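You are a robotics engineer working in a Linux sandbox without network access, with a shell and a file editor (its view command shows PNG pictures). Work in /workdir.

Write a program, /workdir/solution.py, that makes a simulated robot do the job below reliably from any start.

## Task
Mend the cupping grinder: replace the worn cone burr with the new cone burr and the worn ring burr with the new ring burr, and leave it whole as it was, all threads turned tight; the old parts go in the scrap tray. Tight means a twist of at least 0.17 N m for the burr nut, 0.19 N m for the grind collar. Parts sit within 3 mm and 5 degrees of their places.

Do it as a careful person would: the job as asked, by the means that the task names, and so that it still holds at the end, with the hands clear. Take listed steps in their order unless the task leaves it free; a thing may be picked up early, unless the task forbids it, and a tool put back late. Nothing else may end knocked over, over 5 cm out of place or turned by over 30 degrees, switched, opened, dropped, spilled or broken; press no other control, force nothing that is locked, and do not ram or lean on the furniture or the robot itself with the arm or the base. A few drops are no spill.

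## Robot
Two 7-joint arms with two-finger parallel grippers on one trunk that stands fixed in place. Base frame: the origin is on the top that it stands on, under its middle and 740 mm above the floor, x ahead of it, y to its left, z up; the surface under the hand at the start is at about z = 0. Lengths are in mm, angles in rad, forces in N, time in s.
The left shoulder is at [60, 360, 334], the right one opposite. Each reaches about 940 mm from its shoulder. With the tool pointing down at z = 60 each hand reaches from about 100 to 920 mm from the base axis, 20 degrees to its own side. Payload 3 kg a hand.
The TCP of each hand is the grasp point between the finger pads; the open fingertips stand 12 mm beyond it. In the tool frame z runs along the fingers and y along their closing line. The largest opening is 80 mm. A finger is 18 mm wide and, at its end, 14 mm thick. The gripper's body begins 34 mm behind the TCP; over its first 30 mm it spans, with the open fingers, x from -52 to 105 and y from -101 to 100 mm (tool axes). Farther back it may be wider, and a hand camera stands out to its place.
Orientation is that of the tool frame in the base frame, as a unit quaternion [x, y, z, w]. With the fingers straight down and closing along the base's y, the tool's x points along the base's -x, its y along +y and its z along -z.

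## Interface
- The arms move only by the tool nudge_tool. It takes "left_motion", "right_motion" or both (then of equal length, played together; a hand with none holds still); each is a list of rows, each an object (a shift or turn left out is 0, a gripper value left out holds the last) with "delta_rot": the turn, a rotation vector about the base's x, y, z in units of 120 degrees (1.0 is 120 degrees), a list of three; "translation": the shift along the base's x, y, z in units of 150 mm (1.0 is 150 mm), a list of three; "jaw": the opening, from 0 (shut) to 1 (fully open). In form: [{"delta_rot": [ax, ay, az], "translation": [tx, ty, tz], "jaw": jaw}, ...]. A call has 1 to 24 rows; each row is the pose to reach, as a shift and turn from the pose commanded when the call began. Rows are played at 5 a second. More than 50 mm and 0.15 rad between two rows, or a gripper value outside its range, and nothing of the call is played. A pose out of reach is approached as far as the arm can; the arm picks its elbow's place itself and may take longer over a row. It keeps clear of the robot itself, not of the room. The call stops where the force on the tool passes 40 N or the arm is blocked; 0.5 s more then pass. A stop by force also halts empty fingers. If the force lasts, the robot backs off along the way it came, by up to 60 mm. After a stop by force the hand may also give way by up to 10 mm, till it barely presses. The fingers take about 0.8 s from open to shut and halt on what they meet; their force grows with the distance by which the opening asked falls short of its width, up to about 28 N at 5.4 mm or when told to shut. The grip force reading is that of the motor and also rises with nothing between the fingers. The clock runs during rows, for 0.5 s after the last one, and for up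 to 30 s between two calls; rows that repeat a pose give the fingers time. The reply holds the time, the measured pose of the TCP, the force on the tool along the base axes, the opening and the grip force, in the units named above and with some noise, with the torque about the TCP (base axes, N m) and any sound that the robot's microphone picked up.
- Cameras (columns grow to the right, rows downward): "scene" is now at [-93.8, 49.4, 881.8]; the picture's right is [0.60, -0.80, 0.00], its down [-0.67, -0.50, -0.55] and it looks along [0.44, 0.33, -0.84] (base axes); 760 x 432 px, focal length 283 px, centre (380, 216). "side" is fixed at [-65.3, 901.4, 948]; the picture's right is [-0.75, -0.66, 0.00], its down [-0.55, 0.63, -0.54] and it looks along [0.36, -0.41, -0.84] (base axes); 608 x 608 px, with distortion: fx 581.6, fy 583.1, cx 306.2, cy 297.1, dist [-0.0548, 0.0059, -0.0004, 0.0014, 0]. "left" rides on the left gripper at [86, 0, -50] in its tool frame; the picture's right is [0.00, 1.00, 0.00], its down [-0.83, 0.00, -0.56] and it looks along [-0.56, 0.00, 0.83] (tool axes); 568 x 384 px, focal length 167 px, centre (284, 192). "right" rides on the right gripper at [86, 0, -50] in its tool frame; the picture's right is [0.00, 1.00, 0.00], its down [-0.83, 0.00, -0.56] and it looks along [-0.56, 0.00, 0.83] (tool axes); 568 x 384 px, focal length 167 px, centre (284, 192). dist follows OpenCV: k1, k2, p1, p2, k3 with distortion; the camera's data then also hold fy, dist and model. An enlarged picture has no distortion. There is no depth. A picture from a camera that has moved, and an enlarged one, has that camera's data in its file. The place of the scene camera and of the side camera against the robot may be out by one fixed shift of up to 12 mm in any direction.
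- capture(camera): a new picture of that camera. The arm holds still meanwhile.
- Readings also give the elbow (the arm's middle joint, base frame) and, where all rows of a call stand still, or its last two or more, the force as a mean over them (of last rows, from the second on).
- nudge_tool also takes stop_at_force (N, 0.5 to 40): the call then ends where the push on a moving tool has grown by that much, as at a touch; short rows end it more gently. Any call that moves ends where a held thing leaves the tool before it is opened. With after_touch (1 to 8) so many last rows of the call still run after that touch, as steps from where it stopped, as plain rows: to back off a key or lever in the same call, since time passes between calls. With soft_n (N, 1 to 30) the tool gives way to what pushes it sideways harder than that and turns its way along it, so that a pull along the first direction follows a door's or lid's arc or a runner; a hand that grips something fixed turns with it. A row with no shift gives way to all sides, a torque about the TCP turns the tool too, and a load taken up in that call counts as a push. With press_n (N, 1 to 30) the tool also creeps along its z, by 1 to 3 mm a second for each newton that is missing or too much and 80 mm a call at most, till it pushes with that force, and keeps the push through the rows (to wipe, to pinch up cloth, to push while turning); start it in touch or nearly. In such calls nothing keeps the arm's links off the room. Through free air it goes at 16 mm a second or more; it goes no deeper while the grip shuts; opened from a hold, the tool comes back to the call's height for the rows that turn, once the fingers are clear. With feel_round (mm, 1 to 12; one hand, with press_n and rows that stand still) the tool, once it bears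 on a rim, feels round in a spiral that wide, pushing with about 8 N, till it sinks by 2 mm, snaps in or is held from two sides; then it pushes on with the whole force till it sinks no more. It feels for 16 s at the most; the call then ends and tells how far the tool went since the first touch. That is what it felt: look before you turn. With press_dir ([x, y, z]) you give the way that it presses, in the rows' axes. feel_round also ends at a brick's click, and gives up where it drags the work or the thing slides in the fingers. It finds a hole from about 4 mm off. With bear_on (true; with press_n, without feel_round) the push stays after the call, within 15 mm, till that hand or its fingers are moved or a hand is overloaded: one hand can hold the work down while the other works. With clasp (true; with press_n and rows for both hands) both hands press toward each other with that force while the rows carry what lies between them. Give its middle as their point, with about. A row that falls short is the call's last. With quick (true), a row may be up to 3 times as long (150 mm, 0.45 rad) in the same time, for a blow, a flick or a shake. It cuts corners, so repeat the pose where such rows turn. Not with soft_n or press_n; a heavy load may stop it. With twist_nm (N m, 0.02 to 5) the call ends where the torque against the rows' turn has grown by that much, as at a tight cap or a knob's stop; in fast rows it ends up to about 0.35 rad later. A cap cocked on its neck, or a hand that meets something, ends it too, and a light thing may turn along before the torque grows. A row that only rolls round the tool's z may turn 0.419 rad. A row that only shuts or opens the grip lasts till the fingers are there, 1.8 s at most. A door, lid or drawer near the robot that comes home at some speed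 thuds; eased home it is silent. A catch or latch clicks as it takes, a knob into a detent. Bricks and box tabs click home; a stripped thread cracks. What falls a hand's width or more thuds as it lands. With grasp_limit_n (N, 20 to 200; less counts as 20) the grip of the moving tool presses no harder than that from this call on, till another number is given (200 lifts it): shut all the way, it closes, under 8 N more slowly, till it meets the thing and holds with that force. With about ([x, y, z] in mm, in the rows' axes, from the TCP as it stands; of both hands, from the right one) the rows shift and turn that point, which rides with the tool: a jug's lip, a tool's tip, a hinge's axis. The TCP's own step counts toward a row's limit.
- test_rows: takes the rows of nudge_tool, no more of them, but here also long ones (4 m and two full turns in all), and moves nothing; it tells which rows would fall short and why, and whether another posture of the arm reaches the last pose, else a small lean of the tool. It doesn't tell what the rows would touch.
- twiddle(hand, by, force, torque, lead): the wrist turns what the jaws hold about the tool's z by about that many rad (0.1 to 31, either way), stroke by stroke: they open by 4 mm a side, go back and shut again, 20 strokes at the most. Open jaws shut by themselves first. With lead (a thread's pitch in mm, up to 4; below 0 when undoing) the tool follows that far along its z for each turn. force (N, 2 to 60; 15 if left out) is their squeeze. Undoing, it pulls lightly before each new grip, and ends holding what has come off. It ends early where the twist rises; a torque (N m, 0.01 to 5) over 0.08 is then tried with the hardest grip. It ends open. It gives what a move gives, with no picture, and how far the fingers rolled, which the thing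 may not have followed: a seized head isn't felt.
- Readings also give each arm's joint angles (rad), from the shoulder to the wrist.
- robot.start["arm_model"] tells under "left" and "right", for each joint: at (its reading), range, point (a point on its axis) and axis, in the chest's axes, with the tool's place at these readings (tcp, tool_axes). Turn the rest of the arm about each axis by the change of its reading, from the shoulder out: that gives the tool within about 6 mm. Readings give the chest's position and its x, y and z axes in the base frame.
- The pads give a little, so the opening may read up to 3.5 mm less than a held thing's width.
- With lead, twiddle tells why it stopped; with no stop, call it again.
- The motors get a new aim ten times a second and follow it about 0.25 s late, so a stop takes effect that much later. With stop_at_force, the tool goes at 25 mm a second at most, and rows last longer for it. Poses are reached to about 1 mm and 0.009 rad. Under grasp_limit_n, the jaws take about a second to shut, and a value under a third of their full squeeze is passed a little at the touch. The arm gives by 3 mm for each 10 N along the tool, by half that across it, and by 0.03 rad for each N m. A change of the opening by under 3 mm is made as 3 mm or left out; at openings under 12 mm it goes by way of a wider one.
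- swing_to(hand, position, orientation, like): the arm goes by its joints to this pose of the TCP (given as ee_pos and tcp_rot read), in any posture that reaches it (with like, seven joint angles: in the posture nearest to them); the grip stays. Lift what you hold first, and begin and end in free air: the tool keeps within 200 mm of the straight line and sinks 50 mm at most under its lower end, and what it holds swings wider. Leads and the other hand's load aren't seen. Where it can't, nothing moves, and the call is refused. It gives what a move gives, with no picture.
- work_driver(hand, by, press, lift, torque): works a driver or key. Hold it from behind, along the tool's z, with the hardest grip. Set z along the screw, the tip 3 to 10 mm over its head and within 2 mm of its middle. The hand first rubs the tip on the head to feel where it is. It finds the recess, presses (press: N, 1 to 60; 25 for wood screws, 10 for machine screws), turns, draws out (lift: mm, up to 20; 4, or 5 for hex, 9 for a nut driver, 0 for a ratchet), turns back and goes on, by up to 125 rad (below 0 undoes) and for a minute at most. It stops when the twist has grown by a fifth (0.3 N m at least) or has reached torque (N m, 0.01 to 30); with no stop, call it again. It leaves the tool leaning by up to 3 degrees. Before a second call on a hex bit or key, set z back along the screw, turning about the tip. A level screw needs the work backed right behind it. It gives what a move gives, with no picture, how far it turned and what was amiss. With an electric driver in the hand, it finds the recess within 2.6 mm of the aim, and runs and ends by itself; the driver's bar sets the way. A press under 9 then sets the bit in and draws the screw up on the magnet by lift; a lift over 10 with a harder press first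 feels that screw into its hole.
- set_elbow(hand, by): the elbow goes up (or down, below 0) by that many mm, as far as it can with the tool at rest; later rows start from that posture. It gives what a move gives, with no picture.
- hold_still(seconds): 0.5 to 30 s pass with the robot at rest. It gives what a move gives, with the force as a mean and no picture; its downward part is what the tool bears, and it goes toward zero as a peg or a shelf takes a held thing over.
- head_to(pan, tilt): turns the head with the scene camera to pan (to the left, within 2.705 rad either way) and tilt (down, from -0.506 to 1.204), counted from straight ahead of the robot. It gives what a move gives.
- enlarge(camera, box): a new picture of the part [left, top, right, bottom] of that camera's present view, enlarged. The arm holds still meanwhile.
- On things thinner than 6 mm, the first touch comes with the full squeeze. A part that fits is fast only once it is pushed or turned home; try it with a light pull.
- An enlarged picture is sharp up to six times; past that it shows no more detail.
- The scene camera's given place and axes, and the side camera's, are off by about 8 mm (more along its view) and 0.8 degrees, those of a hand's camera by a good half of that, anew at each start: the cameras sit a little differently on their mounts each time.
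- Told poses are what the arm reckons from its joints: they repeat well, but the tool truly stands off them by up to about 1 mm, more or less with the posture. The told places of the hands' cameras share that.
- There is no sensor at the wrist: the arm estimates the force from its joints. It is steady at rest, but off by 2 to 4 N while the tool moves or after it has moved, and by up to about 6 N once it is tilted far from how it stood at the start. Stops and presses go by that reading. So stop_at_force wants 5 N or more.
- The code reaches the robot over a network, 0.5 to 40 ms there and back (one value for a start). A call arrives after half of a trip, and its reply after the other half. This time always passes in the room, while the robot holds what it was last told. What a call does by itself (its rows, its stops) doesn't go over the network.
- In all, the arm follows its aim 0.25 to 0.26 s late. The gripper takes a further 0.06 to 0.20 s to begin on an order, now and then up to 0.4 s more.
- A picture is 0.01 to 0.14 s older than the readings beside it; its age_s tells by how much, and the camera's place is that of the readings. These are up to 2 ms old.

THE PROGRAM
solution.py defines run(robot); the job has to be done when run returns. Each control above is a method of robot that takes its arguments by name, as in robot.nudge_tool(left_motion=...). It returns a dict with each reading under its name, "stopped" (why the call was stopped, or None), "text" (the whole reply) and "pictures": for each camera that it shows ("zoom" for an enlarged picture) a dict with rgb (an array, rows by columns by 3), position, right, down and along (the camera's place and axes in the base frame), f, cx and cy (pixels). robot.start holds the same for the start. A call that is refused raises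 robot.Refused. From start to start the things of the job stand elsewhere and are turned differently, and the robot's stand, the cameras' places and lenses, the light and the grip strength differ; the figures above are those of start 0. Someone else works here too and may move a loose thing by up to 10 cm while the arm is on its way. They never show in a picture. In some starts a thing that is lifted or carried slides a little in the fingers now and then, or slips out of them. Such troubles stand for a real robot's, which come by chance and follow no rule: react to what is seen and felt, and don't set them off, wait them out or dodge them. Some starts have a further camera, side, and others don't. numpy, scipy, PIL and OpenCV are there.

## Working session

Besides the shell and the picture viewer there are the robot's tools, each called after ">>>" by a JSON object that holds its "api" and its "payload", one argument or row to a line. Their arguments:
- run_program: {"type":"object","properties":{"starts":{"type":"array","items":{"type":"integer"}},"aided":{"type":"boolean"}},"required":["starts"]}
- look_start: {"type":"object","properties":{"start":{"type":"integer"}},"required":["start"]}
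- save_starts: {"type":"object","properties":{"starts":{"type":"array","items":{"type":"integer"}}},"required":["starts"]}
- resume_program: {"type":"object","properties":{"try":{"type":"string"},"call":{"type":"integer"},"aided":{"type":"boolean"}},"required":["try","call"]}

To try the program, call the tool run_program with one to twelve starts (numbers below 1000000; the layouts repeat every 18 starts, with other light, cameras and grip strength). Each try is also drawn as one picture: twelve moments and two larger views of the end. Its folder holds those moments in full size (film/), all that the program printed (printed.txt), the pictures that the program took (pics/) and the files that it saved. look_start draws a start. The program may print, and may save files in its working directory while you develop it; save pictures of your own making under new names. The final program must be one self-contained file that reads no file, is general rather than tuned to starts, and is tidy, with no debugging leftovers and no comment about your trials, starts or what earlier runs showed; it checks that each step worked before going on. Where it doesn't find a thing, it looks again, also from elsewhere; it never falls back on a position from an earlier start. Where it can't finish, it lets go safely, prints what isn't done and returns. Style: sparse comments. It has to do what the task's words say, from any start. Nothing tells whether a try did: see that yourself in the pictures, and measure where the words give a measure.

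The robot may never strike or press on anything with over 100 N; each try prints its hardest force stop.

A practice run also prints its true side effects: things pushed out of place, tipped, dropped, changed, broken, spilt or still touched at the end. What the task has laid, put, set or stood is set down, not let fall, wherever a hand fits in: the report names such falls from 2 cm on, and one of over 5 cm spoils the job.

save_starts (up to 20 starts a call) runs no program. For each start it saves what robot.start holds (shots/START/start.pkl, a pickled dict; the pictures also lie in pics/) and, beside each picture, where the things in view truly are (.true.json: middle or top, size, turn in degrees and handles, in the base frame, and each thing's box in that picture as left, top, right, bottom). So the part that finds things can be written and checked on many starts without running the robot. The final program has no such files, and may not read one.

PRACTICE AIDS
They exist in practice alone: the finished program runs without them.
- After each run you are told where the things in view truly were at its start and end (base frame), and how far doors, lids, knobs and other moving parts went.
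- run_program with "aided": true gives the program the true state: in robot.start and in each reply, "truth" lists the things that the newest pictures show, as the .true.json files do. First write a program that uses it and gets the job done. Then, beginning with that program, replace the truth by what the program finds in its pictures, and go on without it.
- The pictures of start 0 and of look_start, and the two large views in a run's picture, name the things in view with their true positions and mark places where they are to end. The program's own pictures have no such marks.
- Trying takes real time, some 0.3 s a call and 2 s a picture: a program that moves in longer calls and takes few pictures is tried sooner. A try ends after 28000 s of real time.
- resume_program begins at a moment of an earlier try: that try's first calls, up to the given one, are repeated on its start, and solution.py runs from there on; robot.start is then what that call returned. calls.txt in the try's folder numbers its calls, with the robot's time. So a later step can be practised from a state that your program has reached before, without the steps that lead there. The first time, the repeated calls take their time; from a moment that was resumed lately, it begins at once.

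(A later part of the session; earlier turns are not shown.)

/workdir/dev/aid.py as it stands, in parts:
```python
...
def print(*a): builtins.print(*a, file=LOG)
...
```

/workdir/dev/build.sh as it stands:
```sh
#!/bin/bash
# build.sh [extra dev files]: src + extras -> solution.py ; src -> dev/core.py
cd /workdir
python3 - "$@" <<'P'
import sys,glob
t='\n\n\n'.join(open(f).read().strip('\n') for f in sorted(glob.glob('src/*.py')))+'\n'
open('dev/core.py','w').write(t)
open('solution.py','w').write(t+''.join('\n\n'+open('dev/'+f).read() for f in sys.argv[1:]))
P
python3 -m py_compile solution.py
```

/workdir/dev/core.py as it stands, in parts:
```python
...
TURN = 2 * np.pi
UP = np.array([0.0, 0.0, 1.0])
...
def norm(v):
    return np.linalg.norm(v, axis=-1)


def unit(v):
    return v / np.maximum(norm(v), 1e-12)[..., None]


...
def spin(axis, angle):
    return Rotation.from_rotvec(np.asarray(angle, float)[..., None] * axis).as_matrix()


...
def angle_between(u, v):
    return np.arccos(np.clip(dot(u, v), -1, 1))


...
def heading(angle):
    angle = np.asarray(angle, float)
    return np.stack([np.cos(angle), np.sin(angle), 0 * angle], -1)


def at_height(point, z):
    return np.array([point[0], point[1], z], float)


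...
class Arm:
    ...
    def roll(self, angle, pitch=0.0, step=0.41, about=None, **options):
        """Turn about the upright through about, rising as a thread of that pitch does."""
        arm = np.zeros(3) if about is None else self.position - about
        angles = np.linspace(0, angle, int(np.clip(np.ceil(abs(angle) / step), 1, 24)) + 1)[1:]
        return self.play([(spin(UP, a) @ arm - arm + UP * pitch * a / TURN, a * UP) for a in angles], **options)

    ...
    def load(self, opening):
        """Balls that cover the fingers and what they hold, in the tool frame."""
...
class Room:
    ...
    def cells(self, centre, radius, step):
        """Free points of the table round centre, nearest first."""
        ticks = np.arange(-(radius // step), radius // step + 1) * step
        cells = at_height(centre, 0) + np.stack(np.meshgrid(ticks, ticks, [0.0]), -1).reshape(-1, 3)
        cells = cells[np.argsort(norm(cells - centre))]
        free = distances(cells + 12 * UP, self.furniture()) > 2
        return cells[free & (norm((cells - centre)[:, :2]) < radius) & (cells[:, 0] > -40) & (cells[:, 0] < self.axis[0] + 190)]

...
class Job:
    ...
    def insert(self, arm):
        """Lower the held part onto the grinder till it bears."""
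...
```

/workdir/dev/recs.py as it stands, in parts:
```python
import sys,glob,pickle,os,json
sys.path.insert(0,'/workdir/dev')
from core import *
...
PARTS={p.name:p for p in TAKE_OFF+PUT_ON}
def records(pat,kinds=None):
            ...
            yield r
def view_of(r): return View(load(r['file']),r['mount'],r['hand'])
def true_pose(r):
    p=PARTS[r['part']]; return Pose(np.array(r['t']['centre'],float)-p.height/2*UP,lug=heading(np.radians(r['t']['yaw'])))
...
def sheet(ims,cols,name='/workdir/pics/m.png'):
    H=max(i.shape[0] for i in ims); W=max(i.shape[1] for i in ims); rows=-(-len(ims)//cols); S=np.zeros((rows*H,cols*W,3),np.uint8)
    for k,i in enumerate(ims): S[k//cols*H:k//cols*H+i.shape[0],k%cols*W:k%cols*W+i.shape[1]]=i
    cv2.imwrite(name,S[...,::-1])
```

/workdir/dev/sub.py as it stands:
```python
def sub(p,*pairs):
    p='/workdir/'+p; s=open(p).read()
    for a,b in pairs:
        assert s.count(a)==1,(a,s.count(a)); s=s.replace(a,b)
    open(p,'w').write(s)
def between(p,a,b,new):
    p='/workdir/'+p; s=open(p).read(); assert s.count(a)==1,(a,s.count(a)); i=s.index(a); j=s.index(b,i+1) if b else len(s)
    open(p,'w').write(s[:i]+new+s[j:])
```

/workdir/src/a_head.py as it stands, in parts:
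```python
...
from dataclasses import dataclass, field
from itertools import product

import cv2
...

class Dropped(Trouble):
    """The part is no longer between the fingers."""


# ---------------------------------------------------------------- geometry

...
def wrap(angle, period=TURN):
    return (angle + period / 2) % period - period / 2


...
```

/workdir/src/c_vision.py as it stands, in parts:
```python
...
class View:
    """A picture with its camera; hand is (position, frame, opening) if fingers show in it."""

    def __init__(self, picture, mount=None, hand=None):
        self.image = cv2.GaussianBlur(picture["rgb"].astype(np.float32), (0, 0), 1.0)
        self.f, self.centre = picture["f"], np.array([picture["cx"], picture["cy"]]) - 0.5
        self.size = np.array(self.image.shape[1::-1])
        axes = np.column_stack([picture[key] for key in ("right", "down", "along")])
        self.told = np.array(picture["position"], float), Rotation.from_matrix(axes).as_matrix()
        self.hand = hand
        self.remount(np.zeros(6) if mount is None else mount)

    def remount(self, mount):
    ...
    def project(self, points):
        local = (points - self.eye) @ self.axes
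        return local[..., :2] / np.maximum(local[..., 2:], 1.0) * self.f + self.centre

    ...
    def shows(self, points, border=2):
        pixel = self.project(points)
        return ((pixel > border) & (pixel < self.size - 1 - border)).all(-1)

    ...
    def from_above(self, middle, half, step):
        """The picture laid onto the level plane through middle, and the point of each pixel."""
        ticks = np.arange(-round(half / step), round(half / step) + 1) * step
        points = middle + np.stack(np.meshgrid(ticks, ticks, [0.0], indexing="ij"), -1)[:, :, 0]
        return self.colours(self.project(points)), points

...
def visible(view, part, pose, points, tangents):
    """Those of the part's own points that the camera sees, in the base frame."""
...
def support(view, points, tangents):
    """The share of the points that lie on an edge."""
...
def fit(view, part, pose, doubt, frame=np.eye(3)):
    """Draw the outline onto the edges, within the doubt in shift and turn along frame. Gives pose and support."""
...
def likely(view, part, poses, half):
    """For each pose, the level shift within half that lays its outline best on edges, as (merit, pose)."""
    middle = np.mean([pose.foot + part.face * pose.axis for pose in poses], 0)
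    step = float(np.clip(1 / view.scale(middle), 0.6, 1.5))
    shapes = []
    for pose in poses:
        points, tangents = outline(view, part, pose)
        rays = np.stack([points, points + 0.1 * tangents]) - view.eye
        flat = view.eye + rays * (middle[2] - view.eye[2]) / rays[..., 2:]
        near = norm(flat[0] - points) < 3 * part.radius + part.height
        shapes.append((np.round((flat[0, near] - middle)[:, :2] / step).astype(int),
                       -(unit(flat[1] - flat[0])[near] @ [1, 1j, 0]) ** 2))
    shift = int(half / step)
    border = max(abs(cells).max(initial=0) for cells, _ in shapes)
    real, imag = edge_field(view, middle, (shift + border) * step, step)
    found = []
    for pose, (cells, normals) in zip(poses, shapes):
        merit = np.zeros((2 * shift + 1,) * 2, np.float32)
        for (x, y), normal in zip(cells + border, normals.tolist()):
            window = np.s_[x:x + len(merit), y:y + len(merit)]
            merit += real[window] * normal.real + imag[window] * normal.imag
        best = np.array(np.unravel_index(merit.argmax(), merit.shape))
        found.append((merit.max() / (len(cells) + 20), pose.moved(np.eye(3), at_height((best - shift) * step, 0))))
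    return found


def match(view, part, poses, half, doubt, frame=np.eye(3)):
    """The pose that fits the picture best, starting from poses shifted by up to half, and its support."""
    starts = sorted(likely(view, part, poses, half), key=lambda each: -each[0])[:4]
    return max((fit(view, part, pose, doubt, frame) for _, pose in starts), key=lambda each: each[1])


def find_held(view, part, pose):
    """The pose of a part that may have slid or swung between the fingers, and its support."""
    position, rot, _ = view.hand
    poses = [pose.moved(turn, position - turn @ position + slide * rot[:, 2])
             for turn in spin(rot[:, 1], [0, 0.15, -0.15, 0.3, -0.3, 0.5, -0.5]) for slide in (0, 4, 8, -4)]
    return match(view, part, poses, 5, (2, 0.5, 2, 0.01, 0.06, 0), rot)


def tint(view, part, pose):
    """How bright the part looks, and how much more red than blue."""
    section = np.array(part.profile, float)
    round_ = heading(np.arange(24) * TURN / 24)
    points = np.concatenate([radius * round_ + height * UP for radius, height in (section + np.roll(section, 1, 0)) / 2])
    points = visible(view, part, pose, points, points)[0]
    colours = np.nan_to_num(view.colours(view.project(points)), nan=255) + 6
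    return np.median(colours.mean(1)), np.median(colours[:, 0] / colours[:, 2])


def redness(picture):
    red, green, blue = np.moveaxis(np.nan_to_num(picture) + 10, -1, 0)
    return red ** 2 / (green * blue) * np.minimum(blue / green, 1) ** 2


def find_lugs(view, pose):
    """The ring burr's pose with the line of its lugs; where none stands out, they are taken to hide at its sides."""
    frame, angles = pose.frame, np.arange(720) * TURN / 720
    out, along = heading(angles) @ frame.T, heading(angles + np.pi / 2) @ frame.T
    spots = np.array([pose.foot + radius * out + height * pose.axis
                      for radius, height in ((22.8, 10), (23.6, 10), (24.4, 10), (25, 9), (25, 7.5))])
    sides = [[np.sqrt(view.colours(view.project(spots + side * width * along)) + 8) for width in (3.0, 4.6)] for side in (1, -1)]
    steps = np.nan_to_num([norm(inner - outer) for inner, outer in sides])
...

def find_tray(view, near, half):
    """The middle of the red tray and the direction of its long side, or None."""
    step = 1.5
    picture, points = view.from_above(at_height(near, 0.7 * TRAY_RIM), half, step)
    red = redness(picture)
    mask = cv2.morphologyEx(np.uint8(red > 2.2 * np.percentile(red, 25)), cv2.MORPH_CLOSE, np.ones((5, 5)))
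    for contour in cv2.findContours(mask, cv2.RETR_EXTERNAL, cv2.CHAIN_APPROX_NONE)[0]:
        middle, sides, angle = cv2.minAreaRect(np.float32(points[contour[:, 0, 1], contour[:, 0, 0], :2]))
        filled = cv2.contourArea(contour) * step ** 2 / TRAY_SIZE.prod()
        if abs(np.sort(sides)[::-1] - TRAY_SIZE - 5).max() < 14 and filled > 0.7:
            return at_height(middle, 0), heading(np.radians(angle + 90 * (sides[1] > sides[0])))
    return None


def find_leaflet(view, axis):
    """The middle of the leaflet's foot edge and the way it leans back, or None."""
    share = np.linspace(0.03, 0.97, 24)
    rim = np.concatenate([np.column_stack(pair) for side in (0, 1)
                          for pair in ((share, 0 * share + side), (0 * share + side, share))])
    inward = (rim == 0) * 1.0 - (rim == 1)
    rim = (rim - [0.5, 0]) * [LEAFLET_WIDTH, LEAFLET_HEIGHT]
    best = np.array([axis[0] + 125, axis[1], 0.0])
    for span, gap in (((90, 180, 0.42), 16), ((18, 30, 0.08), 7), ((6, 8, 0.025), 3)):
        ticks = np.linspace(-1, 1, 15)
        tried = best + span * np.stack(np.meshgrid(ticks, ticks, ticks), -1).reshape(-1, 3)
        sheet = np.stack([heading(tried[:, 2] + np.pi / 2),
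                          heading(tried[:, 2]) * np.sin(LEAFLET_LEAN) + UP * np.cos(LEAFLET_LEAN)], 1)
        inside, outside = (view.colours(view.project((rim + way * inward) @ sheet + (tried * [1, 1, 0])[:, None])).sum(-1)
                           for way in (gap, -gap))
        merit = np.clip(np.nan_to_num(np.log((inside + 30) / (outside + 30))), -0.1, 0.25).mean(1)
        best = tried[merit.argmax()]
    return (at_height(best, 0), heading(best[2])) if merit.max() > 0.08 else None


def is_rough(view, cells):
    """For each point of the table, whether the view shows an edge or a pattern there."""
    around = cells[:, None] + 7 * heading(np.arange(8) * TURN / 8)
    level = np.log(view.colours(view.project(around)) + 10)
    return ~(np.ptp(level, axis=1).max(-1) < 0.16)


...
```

```bash
cd /workdir; cat > src/b_parts.py <<'P'
# ---------------------------------------------------------------- parts

# Least and most brightness, and red over blue, against the table's colour.
TINTS = {"steel": (0.33, 9, 0, 1.4), "rust": (0, 1.0, 1.35, 2.6), "brass": (0.25, 9, 1.9, 9),
         "black": (0, 0.42, 0, 2.2), "amber": (0.22, 1.2, 1.05, 2.2)}


@dataclass(eq=False)
class Part:
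    name: str
    colour: str
    profile: list       # section through the part as (radius, height), anticlockwise
    rims: list          # circles that show as edges, the plainest first
    rests: tuple        # tilts at which it lies still
    seat: float         # height of its foot on the finished grinder
    entry: float        # height of its foot where it meets what it fits onto
    grip: float         # height of the TCP over its foot
    width: float        # between the fingers
    wall: float = 0.0   # radius of the wall to pinch, if too wide for the jaws
    pitch: float = 0.0
    turns: float = 0.0  # from the thread's start to its seat, at the least
    lugs: bool = False

    def __post_init__(self):
        self.section = np.array(self.profile, float)
        self.radius, self.height = self.section.max(0)
        self.face = self.rims[0][1]
        self.body = np.zeros((int(self.height * 10) + 12, int(self.radius * 10) + 12), np.uint8)
        cv2.fillPoly(self.body, [np.round(self.section * 10 + [0, 5]).astype(np.int32)], 1)
        self.body = cv2.erode(self.body, np.ones((5, 5), np.uint8))

    def contains(self, points):
        row = np.clip(points[..., 2] * 10 + 5.5, 0, self.body.shape[0] - 1).astype(int)
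        col = np.clip(norm(points[..., :2]) * 10 + 0.5, 0, self.body.shape[1] - 1).astype(int)
        return self.body[row, col] > 0

    def extent(self, tilt):
        """How far it reaches from its foot along a line at that angle to its axis."""
        return (self.section @ [abs(np.sin(tilt)), np.cos(tilt)]).max()

    def middle(self, pose):
        return pose.foot + pose.axis * self.height / 2

    def under(self, pose):
        """The point of the floor that it rests on, under its middle."""
        return at_height(self.middle(pose), pose.foot[2] - self.extent(np.pi - pose.tilt))

    def set_on(self, pose, place):
        return pose.moved(np.eye(3), place - self.under(pose))

    def resting(self, place, tilts):
        """The poses in which it may lie at place."""
        return [self.set_on(Pose(np.zeros(3), UP * np.cos(tilt) + way * np.sin(tilt), np.cross(UP, way)), place)
                for tilt in tilts for way in heading(np.arange(16 if np.sin(tilt) > 0.01 else 1) * TURN / 16)]


def cone_burr(name, colour):
    return Part(name, colour, [(4.3, 0), (14.4, 0), (14.4, 1.5), (9, 10.7), (9, 22), (4.3, 22)],
                [(9, 22), (4.3, 22), (14.4, 1.5), (9, 10.7), (4.3, 0)], (0, 1.83, np.pi),
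                seat=129, entry=162, grip=24.5, width=18)


def ring_burr(name, colour):
    return Part(name, colour, [(16, 0), (22, 0), (22, 22), (16.9, 22), (13, 12)],
                [(22, 22), (16.9, 22), (22, 0.3), (16, 0)], (0, np.pi / 2, np.pi),
                seat=129, entry=165, grip=24.5, width=43.6, lugs=True)


NEW_CONE, WORN_CONE = cone_burr("new cone burr", "steel"), cone_burr("worn cone burr", "rust")
NEW_RING, WORN_RING = ring_burr("new ring burr", "steel"), ring_burr("worn ring burr", "rust")
NUT = Part("burr nut", "brass", [(4.3, 0), (11.1, 0), (11.1, 13.4), (10.6, 14), (4.3, 14)],
           [(10.6, 14), (4.3, 14), (11.1, 0.3), (4.3, 0)], (0, np.pi / 2),
           seat=151, entry=162, grip=13.5, width=22, pitch=1.25, turns=5.9)
COLLAR = Part("grind collar", "black", [(25, 0), (28.9, 0), (28.9, 41), (21.8, 41), (20.4, 39.3), (20.4, 28), (25, 28)],
              [(28.65, 41), (21.8, 41), (20.4, 39.3), (28.9, 0), (25, 0)], (0, np.pi / 2, np.pi),
              seat=123, entry=165, grip=33, width=58, pitch=2.0, turns=2.9)
HOPPER = Part("bean hopper", "amber",
              [(16.5, 0), (19.5, 0), (19.5, 28), (45, 57.5), (45, 84.3), (42, 84.3), (42, 57.5), (16.5, 28.5)],
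              [(45, 84.3), (42, 84.3), (45, 57.5), (16.5, 28.5), (19.5, 0)], (0, 1.15, np.pi),
              seat=154, entry=165, grip=77, width=3, wall=43.5)
LID = Part("hopper lid", "black", [(0, 0), (40.5, 0), (40.5, 7), (46, 7), (46, 10), (11.1, 12.4), (11.1, 26.3), (9.8, 28), (0, 28)],
           [(45.9, 10), (11.1, 12.4), (11.1, 26.3), (45.8, 7)], (0,),
           seat=231, entry=238, grip=25.5, width=22)

TAKE_OFF = (LID, HOPPER, COLLAR, WORN_RING, NUT, WORN_CONE)
PUT_ON = (NEW_CONE, NUT, NEW_RING, COLLAR, HOPPER, LID)
TRAY_SIZE, TRAY_FLOOR, TRAY_RIM = np.array([124.0, 94.0]), 4.0, 22.0
LEAFLET_WIDTH, LEAFLET_HEIGHT, LEAFLET_LEAN = 420.0, 297.0, 0.47


@dataclass
class Pose:
    """Where a part is: the middle of its foot, its axis and, for a ring burr, its lugs' line."""
    foot: np.ndarray
    axis: np.ndarray = field(default_factory=UP.copy)
    lug: np.ndarray = field(default_factory=lambda: heading(0.0))

    def moved(self, rot, shift):
        return Pose(rot @ self.foot + shift, rot @ self.axis, rot @ self.lug)

    @property
    def frame(self):
        side = np.cross(self.axis, self.lug)
        side = unit(side if norm(side) > 0.1 else np.cross(self.axis, UP))
        return np.column_stack([np.cross(side, self.axis), side, self.axis])

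    @property
    def tilt(self):
        return angle_between(self.axis, UP)
P
cat > /tmp/p.py <<'P'
import sys; sys.path.insert(0,'/workdir/dev')
from sub import *
between('src/c_vision.py','def match(','def redness(','''def match(view, part, poses, half, doubt, frame=np.eye(3)):
    """The pose that fits the picture best, starting from poses shifted by up to half, and its support."""
    starts = sorted(likely(view, part, poses, half), key=lambda each: -each[0])[:6]
    return max((fit(view, part, pose, doubt, frame) for _, pose in starts), key=lambda each: each[1])


def has_tint(view, part, pose):
    """Whether the part's colour shows where it would be."""
    round_ = heading(np.arange(24) * TURN / 24)
    points = np.concatenate([radius * round_ + height * UP for radius, height in (part.section + np.roll(part.section, 1, 0)) / 2])
    colours = view.colours(view.project(visible(view, part, pose, points, points)[0]))
    colours = (colours[~np.isnan(colours[:, 0])] + 6) / (view.ground + 6)
    dim, bright, cool, warm = TINTS[part.colour]
    return len(colours) > 8 and dim < np.median(colours.mean(1)) < bright and cool < np.median(colours[:, 0] / colours[:, 2]) < warm


def find_part(view, part, poses, half, need=0.42):
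    """The part's pose, if it shows within half of one of the poses."""
    pose, merit = match(view, part, poses, half, (3, 3, 2, 0.03, 0.03, 0.1))
    return pose if merit > need and has_tint(view, part, pose) else None


def find_held(view, part, pose):
    """The pose of a part that may have slid or swung between the fingers, or None."""
    position, rot, _ = view.hand
    doubt = (2, 0.5, 2, 0.01, 0.06, 0)
    poses = [pose.moved(turn, position - turn @ position + slide * rot[:, 2])
             for turn in spin(rot[:, 1], [0, 0.15, -0.15, 0.3, -0.3, 0.5, -0.5]) for slide in (0, 4, 8, -4)]
    fits = [fit(view, part, pose.moved(np.eye(3), rot @ shift), doubt, rot)
            for shift in ((0, 0, 0), (1.5, 0, 0), (-1.5, 0, 0), (0, 0, 2), (0, 0, -2))]
    moved, merit = match(view, part, poses, 5, doubt, rot)
    pose, merit = max(fits + [(moved, merit - 0.08)], key=lambda each: each[1])
    return pose if merit > 0.3 else None


''')
sub('src/c_vision.py',('def __init__(self, picture, mount=None, hand=None):','def __init__(self, picture, mount=None, hand=None, ground=None):'),
("        self.hand = hand\n","        self.hand = hand\n        self.ground = np.median(self.image, (0, 1)) if ground is None else ground\n"))
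sub('dev/recs.py',("def view_of(r): return View(load(r['file']),r['mount'],r['hand'])","""import functools
@functools.cache
def ground_of(d,cam): 
    im=load(f'{d}/000_{cam}.png')['rgb']; return np.median(im[:im.shape[0]//2,140:-140],(0,1))
def view_of(r): return View(load(r['file']),r['mount'],r['hand'],r.get('ground',ground_of(os.path.dirname(r['file']),r['cam']) if r['cam']!='scene' else None))"""))
P
python3 /tmp/p.py; dev/build.sh; python3 - <<'P'
import sys; sys.path.insert(0,'/workdir/dev')
from recs import *
ims=[]
for n in (0,1,4,13,16,11):
    for c in ('left','right'):
        ims.append(cv2.resize(load(f'/workdir/shots/{n}/pics/000_{c}.png')['rgb'] if os.path.exists(f'/workdir/shots/{n}/pics/000_{c}.png') else pickle.load(open(f'/workdir/shots/{n}/start.pkl','rb'))['pictures'][c]['rgb'],None,fx=.6,fy=.6))
sheet(ims,4)
P
```

```text
(no output)
```

View /workdir/pics/m.png

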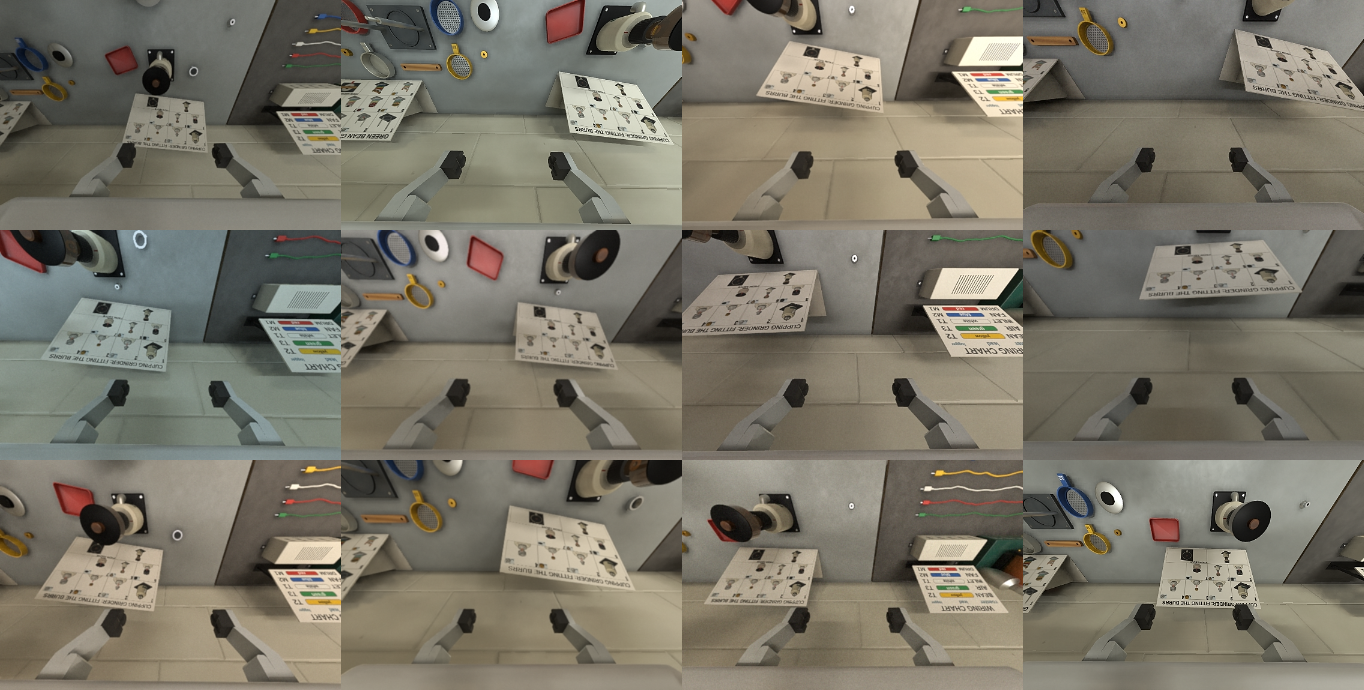

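```bash
cd /workdir; python3 - <<'P'
import sys; sys.path.insert(0,'/workdir/dev')
from sub import *
sub('dev/recs.py',("return np.median(im[:im.shape[0]//2,140:-140],(0,1))","return np.median(im,(0,1))"))
sub('src/b_parts.py',('"steel": (0.33, 9, 0, 1.4), "rust": (0, 1.0, 1.35, 2.6), "brass": (0.25, 9, 1.9, 9)','"steel": (0.33, 9, 0, 1.45), "rust": (0, 1.1, 1.25, 2.6), "brass": (0.25, 9, 1.7, 9)'),("against the table's colour","against the camera's usual colour"))
P
dev/build.sh; cat > dev/t_close.py <<'P'
from recs import *
import time
from multiprocessing import Pool
R=[r for r in records(sys.argv[1],['upright']) if r['half']==20 and r['cal'] and r['t']]
def tint(view,part,pose):
    round_ = heading(np.arange(24) * TURN / 24)
    points = np.concatenate([radius * round_ + height * UP for radius, height in (part.section + np.roll(part.section, 1, 0)) / 2])
    colours = view.colours(view.project(visible(view, part, pose, points, points)[0]))
    colours = (colours[~np.isnan(colours[:, 0])] + 6) / (view.ground + 6)
    return np.median(colours.mean(1)),np.median(colours[:, 0] / colours[:, 2])
def job(r):
    v=view_of(r); p=PARTS[r['part']]; t0=time.time(); T=true_pose(r); D=(3,3,2,0.03,0.03,0.1)
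    P,k=match(v,p,p.resting(r['foot'],p.rests),20,D); t1=time.time()-t0
    other=[match(v,p,p.resting(r['foot'],[t]),20,D)[1] for t in p.rests[1:]]+[0,0]
    return p.name,r['foot'][2]>50,r['run'][-2:],r['n'],round(k,2),(P.foot-T.foot)@r['hand'][1],round(np.degrees(P.tilt),1),tint(v,p,P),other[:2],t1
if __name__=='__main__':
    with Pool(2) as pool: X=[x for x in pool.map(job,R) if x]
    for key in sorted({x[:2] for x in X}):
        Y=[x for x in X if x[:2]==key]; G=[x for x in Y if norm(x[5])<3.5 and x[6]<3]
        if G:
            w=np.array([x[7] for x in G])
            print(key[0],int(key[1]),len(G),'sup',np.percentile([x[4] for x in G],[0,50]),'err',np.mean([x[5] for x in G],0),np.std([x[5] for x in G],0),'tilt',max(x[6] for x in G),'bright',np.percentile(w[:,0],[0,100]),'r/b',np.percentile(w[:,1],[0,100]),'other',np.max([x[8] for x in G],0),'%.1f'%G[0][9])
        for x in Y:
            if not any(x is g for g in G): print('   ??',*x[2:7])
P
OMP_NUM_THREADS=1 python3 dev/t_close.py '020*'
```

```text
bean hopper 0 11 sup [0.61 0.64] err [-0.17 -0.12 -0.02] [0.81 0.5  0.51] tilt 0.4 bright [0.53 0.7 ] r/b [1.21 1.33] other [0.3  0.29] 0.2
   ?? 53 91 0.44 [-2.44  2.78  0.53] 1.1
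bean hopper 1 12 sup [0.6  0.65] err [ 0.35 -0.02 -0.37] [0.5  0.5  0.63] tilt 0.5 bright [0.5  0.67] r/b [1.29 1.4 ] other [0.34 0.28] 0.2
burr nut 0 16 sup [0.79 0.85] err [ 0.31 -0.22 -0.62] [0.57 0.66 0.73] tilt 1.0 bright [0.48 1.  ] r/b [2.59 3.53] other [0.58 0.  ] 0.1
   ?? 50 282 0.5 [ 40.12  10.18 -10.26] 90.3
burr nut 1 11 sup [0.77 0.83] err [-0.09 -0.04 -0.38] [0.56 0.48 0.55] tilt 0.9 bright [0.56 1.32] r/b [2.03 3.05] other [0.56 0.  ] 0.1
grind collar 0 14 sup [0.5  0.61] err [ 0.29 -0.11 -0.09] [0.61 0.72 0.39] tilt 0.8 bright [0.15 0.29] r/b [0.97 1.05] other [0.41 0.48] 0.2
grind collar 1 12 sup [0.5  0.57] err [ 0.47  0.23 -0.55] [0.51 0.54 0.36] tilt 1.0 bright [0.18 0.25] r/b [0.98 1.13] other [0.46 0.42] 0.2
hopper lid 0 12 sup [0.73 0.86] err [-0.02  0.39 -0.16] [0.52 0.62 0.38] tilt 0.3 bright [0.25 0.39] r/b [1.02 1.46] other [0 0] 0.0
hopper lid 1 12 sup [0.81 0.9 ] err [ 0.12  0.13 -0.33] [0.38 0.53 0.4 ] tilt 0.5 bright [0.3  0.38] r/b [1.11 1.41] other [0 0] 0.0
new cone burr 0 10 sup [0.85 0.89] err [ 0.38 -0.22 -0.31] [0.73 0.64 0.38] tilt 0.6 bright [0.7  0.89] r/b [0.92 0.99] other [0.47 0.62] 0.1
new cone burr 1 8 sup [0.7  0.76] err [-0.1   0.04 -0.73] [0.98 0.61 0.53] tilt 0.9 bright [0.63 0.86] r/b [0.95 1.04] other [0.51 0.52] 0.1
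new ring burr 0 8 sup [0.75 0.82] err [-0.13 -0.42  0.04] [0.25 0.32 0.23] tilt 0.5 bright [0.64 0.81] r/b [0.97 1.03] other [0.4  0.64] 0.1
new ring burr 1 3 sup [0.61 0.64] err [-0.16  0.52 -0.33] [0.29 0.39 0.07] tilt 0.5 bright [0.58 0.6 ] r/b [0.97 1.05] other [0.46 0.54] 0.1
worn cone burr 0 8 sup [0.8  0.87] err [-0.01 -0.41 -0.45] [0.49 0.62 0.37] tilt 0.6 bright [0.31 0.55] r/b [1.59 1.78] other [0.44 0.58] 0.1
worn cone burr 1 8 sup [0.65 0.7 ] err [-0.04 -0.47 -0.61] [0.61 0.3  0.59] tilt 0.6 bright [0.32 0.37] r/b [1.39 1.66] other [0.53 0.49] 0.1
worn ring burr 0 8 sup [0.81 0.83] err [-0.17  0.14 -0.21] [0.79 0.51 0.46] tilt 0.7 bright [0.22 0.41] r/b [1.54 1.74] other [0.39 0.58] 0.1
worn ring burr 1 22 sup [0.54 0.61] err [-0.16 -0.17 -0.34] [0.64 0.4  0.56] tilt 0.9 bright [0.28 0.38] r/b [1.49 1.76] other [0.46 0.52] 0.1
```

```bash
cd /workdir; cat > /tmp/p.py <<'P'
import sys; sys.path.insert(0,'/workdir/dev')
from sub import *
between('src/c_vision.py','def match(','def has_tint(','')
between('src/c_vision.py','def find_part(','def redness(','''def polish(view, part, pose, doubt, frame):
    """The best of the fits from pose and from a little beside it, and its support."""
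    shifts = np.concatenate([np.zeros((1, 3)), 2 * frame.T, -2 * frame.T])
    return max((fit(view, part, pose.moved(np.eye(3), shift), doubt, frame) for shift in shifts), key=itemgetter(1))


def match(view, part, poses, half, doubt, frame):
    """The pose that fits the picture best, starting from poses shifted by up to half, and its support."""
    starts = sorted(likely(view, part, poses, half), key=itemgetter(1), reverse=True)[:60]
    starts = islice((pose for pose, _ in starts if has_tint(view, part, pose)), 8)
    pose, merit = max((fit(view, part, pose, doubt, frame) for pose in starts), key=itemgetter(1), default=(None, 0))
    return polish(view, part, pose, doubt, frame) if merit > 0.2 else (None, 0)


def find_part(view, part, poses, half, need):
    """The part's pose, if it shows with the support needed within half of one of the poses."""
    pose, merit = match(view, part, poses, half, (3, 3, 2, 0.03, 0.03, 0.1), np.eye(3)) if poses else (None, 0)
    return pose if merit > need else None


def find_held(view, part, pose):
    """The pose of a part that may have slid or swung between the fingers, or None."""
    position, rot, _ = view.hand
    doubt = (2, 0.5, 2, 0.01, 0.06, 0)
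    poses = [pose.moved(turn, position - turn @ position + slide * rot[:, 2])
             for turn in spin(rot[:, 1], [0, 0.15, -0.15, 0.3, -0.3, 0.5, -0.5]) for slide in (0, 4, 8, -4)]
    moved, merit = match(view, part, poses, 5, doubt, rot)
    pose, merit = max(polish(view, part, pose, doubt, rot), (moved, merit - 0.08), key=itemgetter(1))
    return pose if merit > 0.35 else None


''')
sub('src/c_vision.py',("found.append((merit.max() / (len(cells) + 20), pose.moved(np.eye(3), at_height((best - shift) * step, 0))))","found.append((pose.moved(np.eye(3), at_height((best - shift) * step, 0)), merit.max() / (len(cells) + 20)))"),
('''"""For each pose, the level shift within half that lays its outline best on edges, as (merit, pose)."""''','''"""Each pose with the level shift within half that lays its outline best on edges, and how well."""'''))
between('src/c_vision.py','def find_tray(','def find_leaflet(','''def find_tray(view, near, half):
    """The pose of the red tray, with its long side as lug, or None."""
    step = 1.5
    picture, points = view.from_above(at_height(near, TRAY_RIM), half, step)
    red = redness(picture)
    mask = cv2.morphologyEx(np.uint8(red > 2.2 * np.percentile(red, 25)), cv2.MORPH_CLOSE, np.ones((5, 5)))
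    for contour in cv2.findContours(mask, cv2.RETR_EXTERNAL, cv2.CHAIN_APPROX_NONE)[0]:
        middle, sides, angle = cv2.minAreaRect(np.float32(points[contour[:, 0, 1], contour[:, 0, 0], :2]))
        excess = np.sort(sides)[::-1] - TRAY_SIZE
        if excess.min() > -6 and excess.max() < 24 and cv2.contourArea(contour) * step ** 2 > 0.7 * TRAY_SIZE.prod():
            tray = Pose(at_height(middle, 0), UP, heading(np.radians(angle + 90 * (sides[1] > sides[0]))))
            # The outer walls that face the camera widen the patch on that side.
            away = (tray.foot - view.eye) @ tray.frame[:, :2]
            return tray.moved(np.eye(3), tray.frame[:, :2] @ (np.clip(away / TRAY_SIZE, -1, 1) * excess / 2))
    return None


''')
sub('src/c_vision.py',('''def is_rough(view, cells):
    """For each point of the table, whether the view shows an edge or a pattern there."""
    around = cells[:, None] + 7 * heading(np.arange(8) * TURN / 8)''','''def is_rough(view, cells, radius):
    """For each point of the table, whether the view shows an edge or a pattern within radius."""
    around = cells[:, None] + np.linspace(0.3, 1, 24)[:, None] * radius * heading(np.arange(24) * 2.4)'''))
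sub('src/a_head.py',("from itertools import product\n","from itertools import islice, product\nfrom operator import itemgetter\n"),('''

class Dropped(Trouble):
    """The part is no longer between the fingers."""
''',''))
sub('src/b_parts.py',('"black": (0, 0.42, 0, 2.2), "amber"','"black": (0, 0.42, 0, 1.45), "dark": (0, 0.65, 0, 2.2), "amber"'),('"hopper lid", "black"','"hopper lid", "dark"'),('np.arange(16 if np.sin(tilt) > 0.01 else 1) * TURN / 16','np.arange(32 if np.sin(tilt) > 0.01 else 1) * TURN / 32'))
P
python3 /tmp/p.py; dev/build.sh; cat > dev/t_tray.py <<'P'
from recs import *
for r in records('020*',['upright']):
    if r['half']!=280 or r['part'] not in('new cone burr','grind collar'): continue
    v=view_of(r); t=r['known'].get('scrap tray'); T=np.array(t['top'],float); f=find_tray(v,r['foot'],330)
    if f: print(r['run'][-2:],r['n'],(f.foot-T)[:2],'%.1f'%np.degrees(wrap(np.arctan2(f.lug[1],f.lug[0])-np.radians(t['yaw']),np.pi)),(T-v.eye).round())
    elif v.shows(T+70*heading(np.arange(6))).all(): print(r['run'][-2:],r['n'],'missed',(T-v.eye).round())
P
python3 dev/t_tray.py; cat > dev/t_scene.py <<'P'
from recs import *
import time
for r in records('020*',['upright']):
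    if r['half']!=300: continue
    v=view_of(r); t0=time.time(); ticks=np.arange(-300,301,100); C=r['foot']+np.stack(np.meshgrid(ticks,ticks,[0.]),-1).reshape(-1,3); C=C[v.shows(C,0)]
    P,k=match(v,LID,[Pose(c) for c in C],55,(3,3,2,0.03,0.03,0.1),np.eye(3)); print(r['run'],round(k,2),P and P.foot-true_pose(r).foot,round(time.time()-t0,1))
P
python3 dev/t_scene.py
```

```text
020_start36 0.82 [-3.23 16.46  2.17] 0.4
020_start38 0.81 [14.86 -0.05  2.51] 0.4
020_start40 0.82 [ 0.16 14.43 -1.82] 0.4
020_start41 0.84 [3.06 4.29 2.53] 0.4
020_start42 0.86 [7.35 2.45 2.03] 0.4
020_start44 0.78 [11.21 -1.39  2.97] 0.4
020_start47 0.74 [ 5.43 14.75  2.6 ] 0.4
020_start49 0.82 [5.66 8.96 2.19] 0.4
020_start50 0.84 [ 0.16 12.63  2.52] 0.4
020_start51 0.82 [12.12  2.17  2.18] 0.4
020_start52 0.86 [ 7.64 -5.95  2.03] 0.4
020_start53 0.85 [ 3.68 -6.2  -0.12] 0.4Traceback (most recent call last):
  File "/workdir/dev/t_tray.py", line 4, in <module>
    v=view_of(r); t=r['known'].get('scrap tray'); T=np.array(t['top'],float); f=find_tray(v,r['foot'],330)
                                                             ~^^^^^^^
KeyError: 'top'
```

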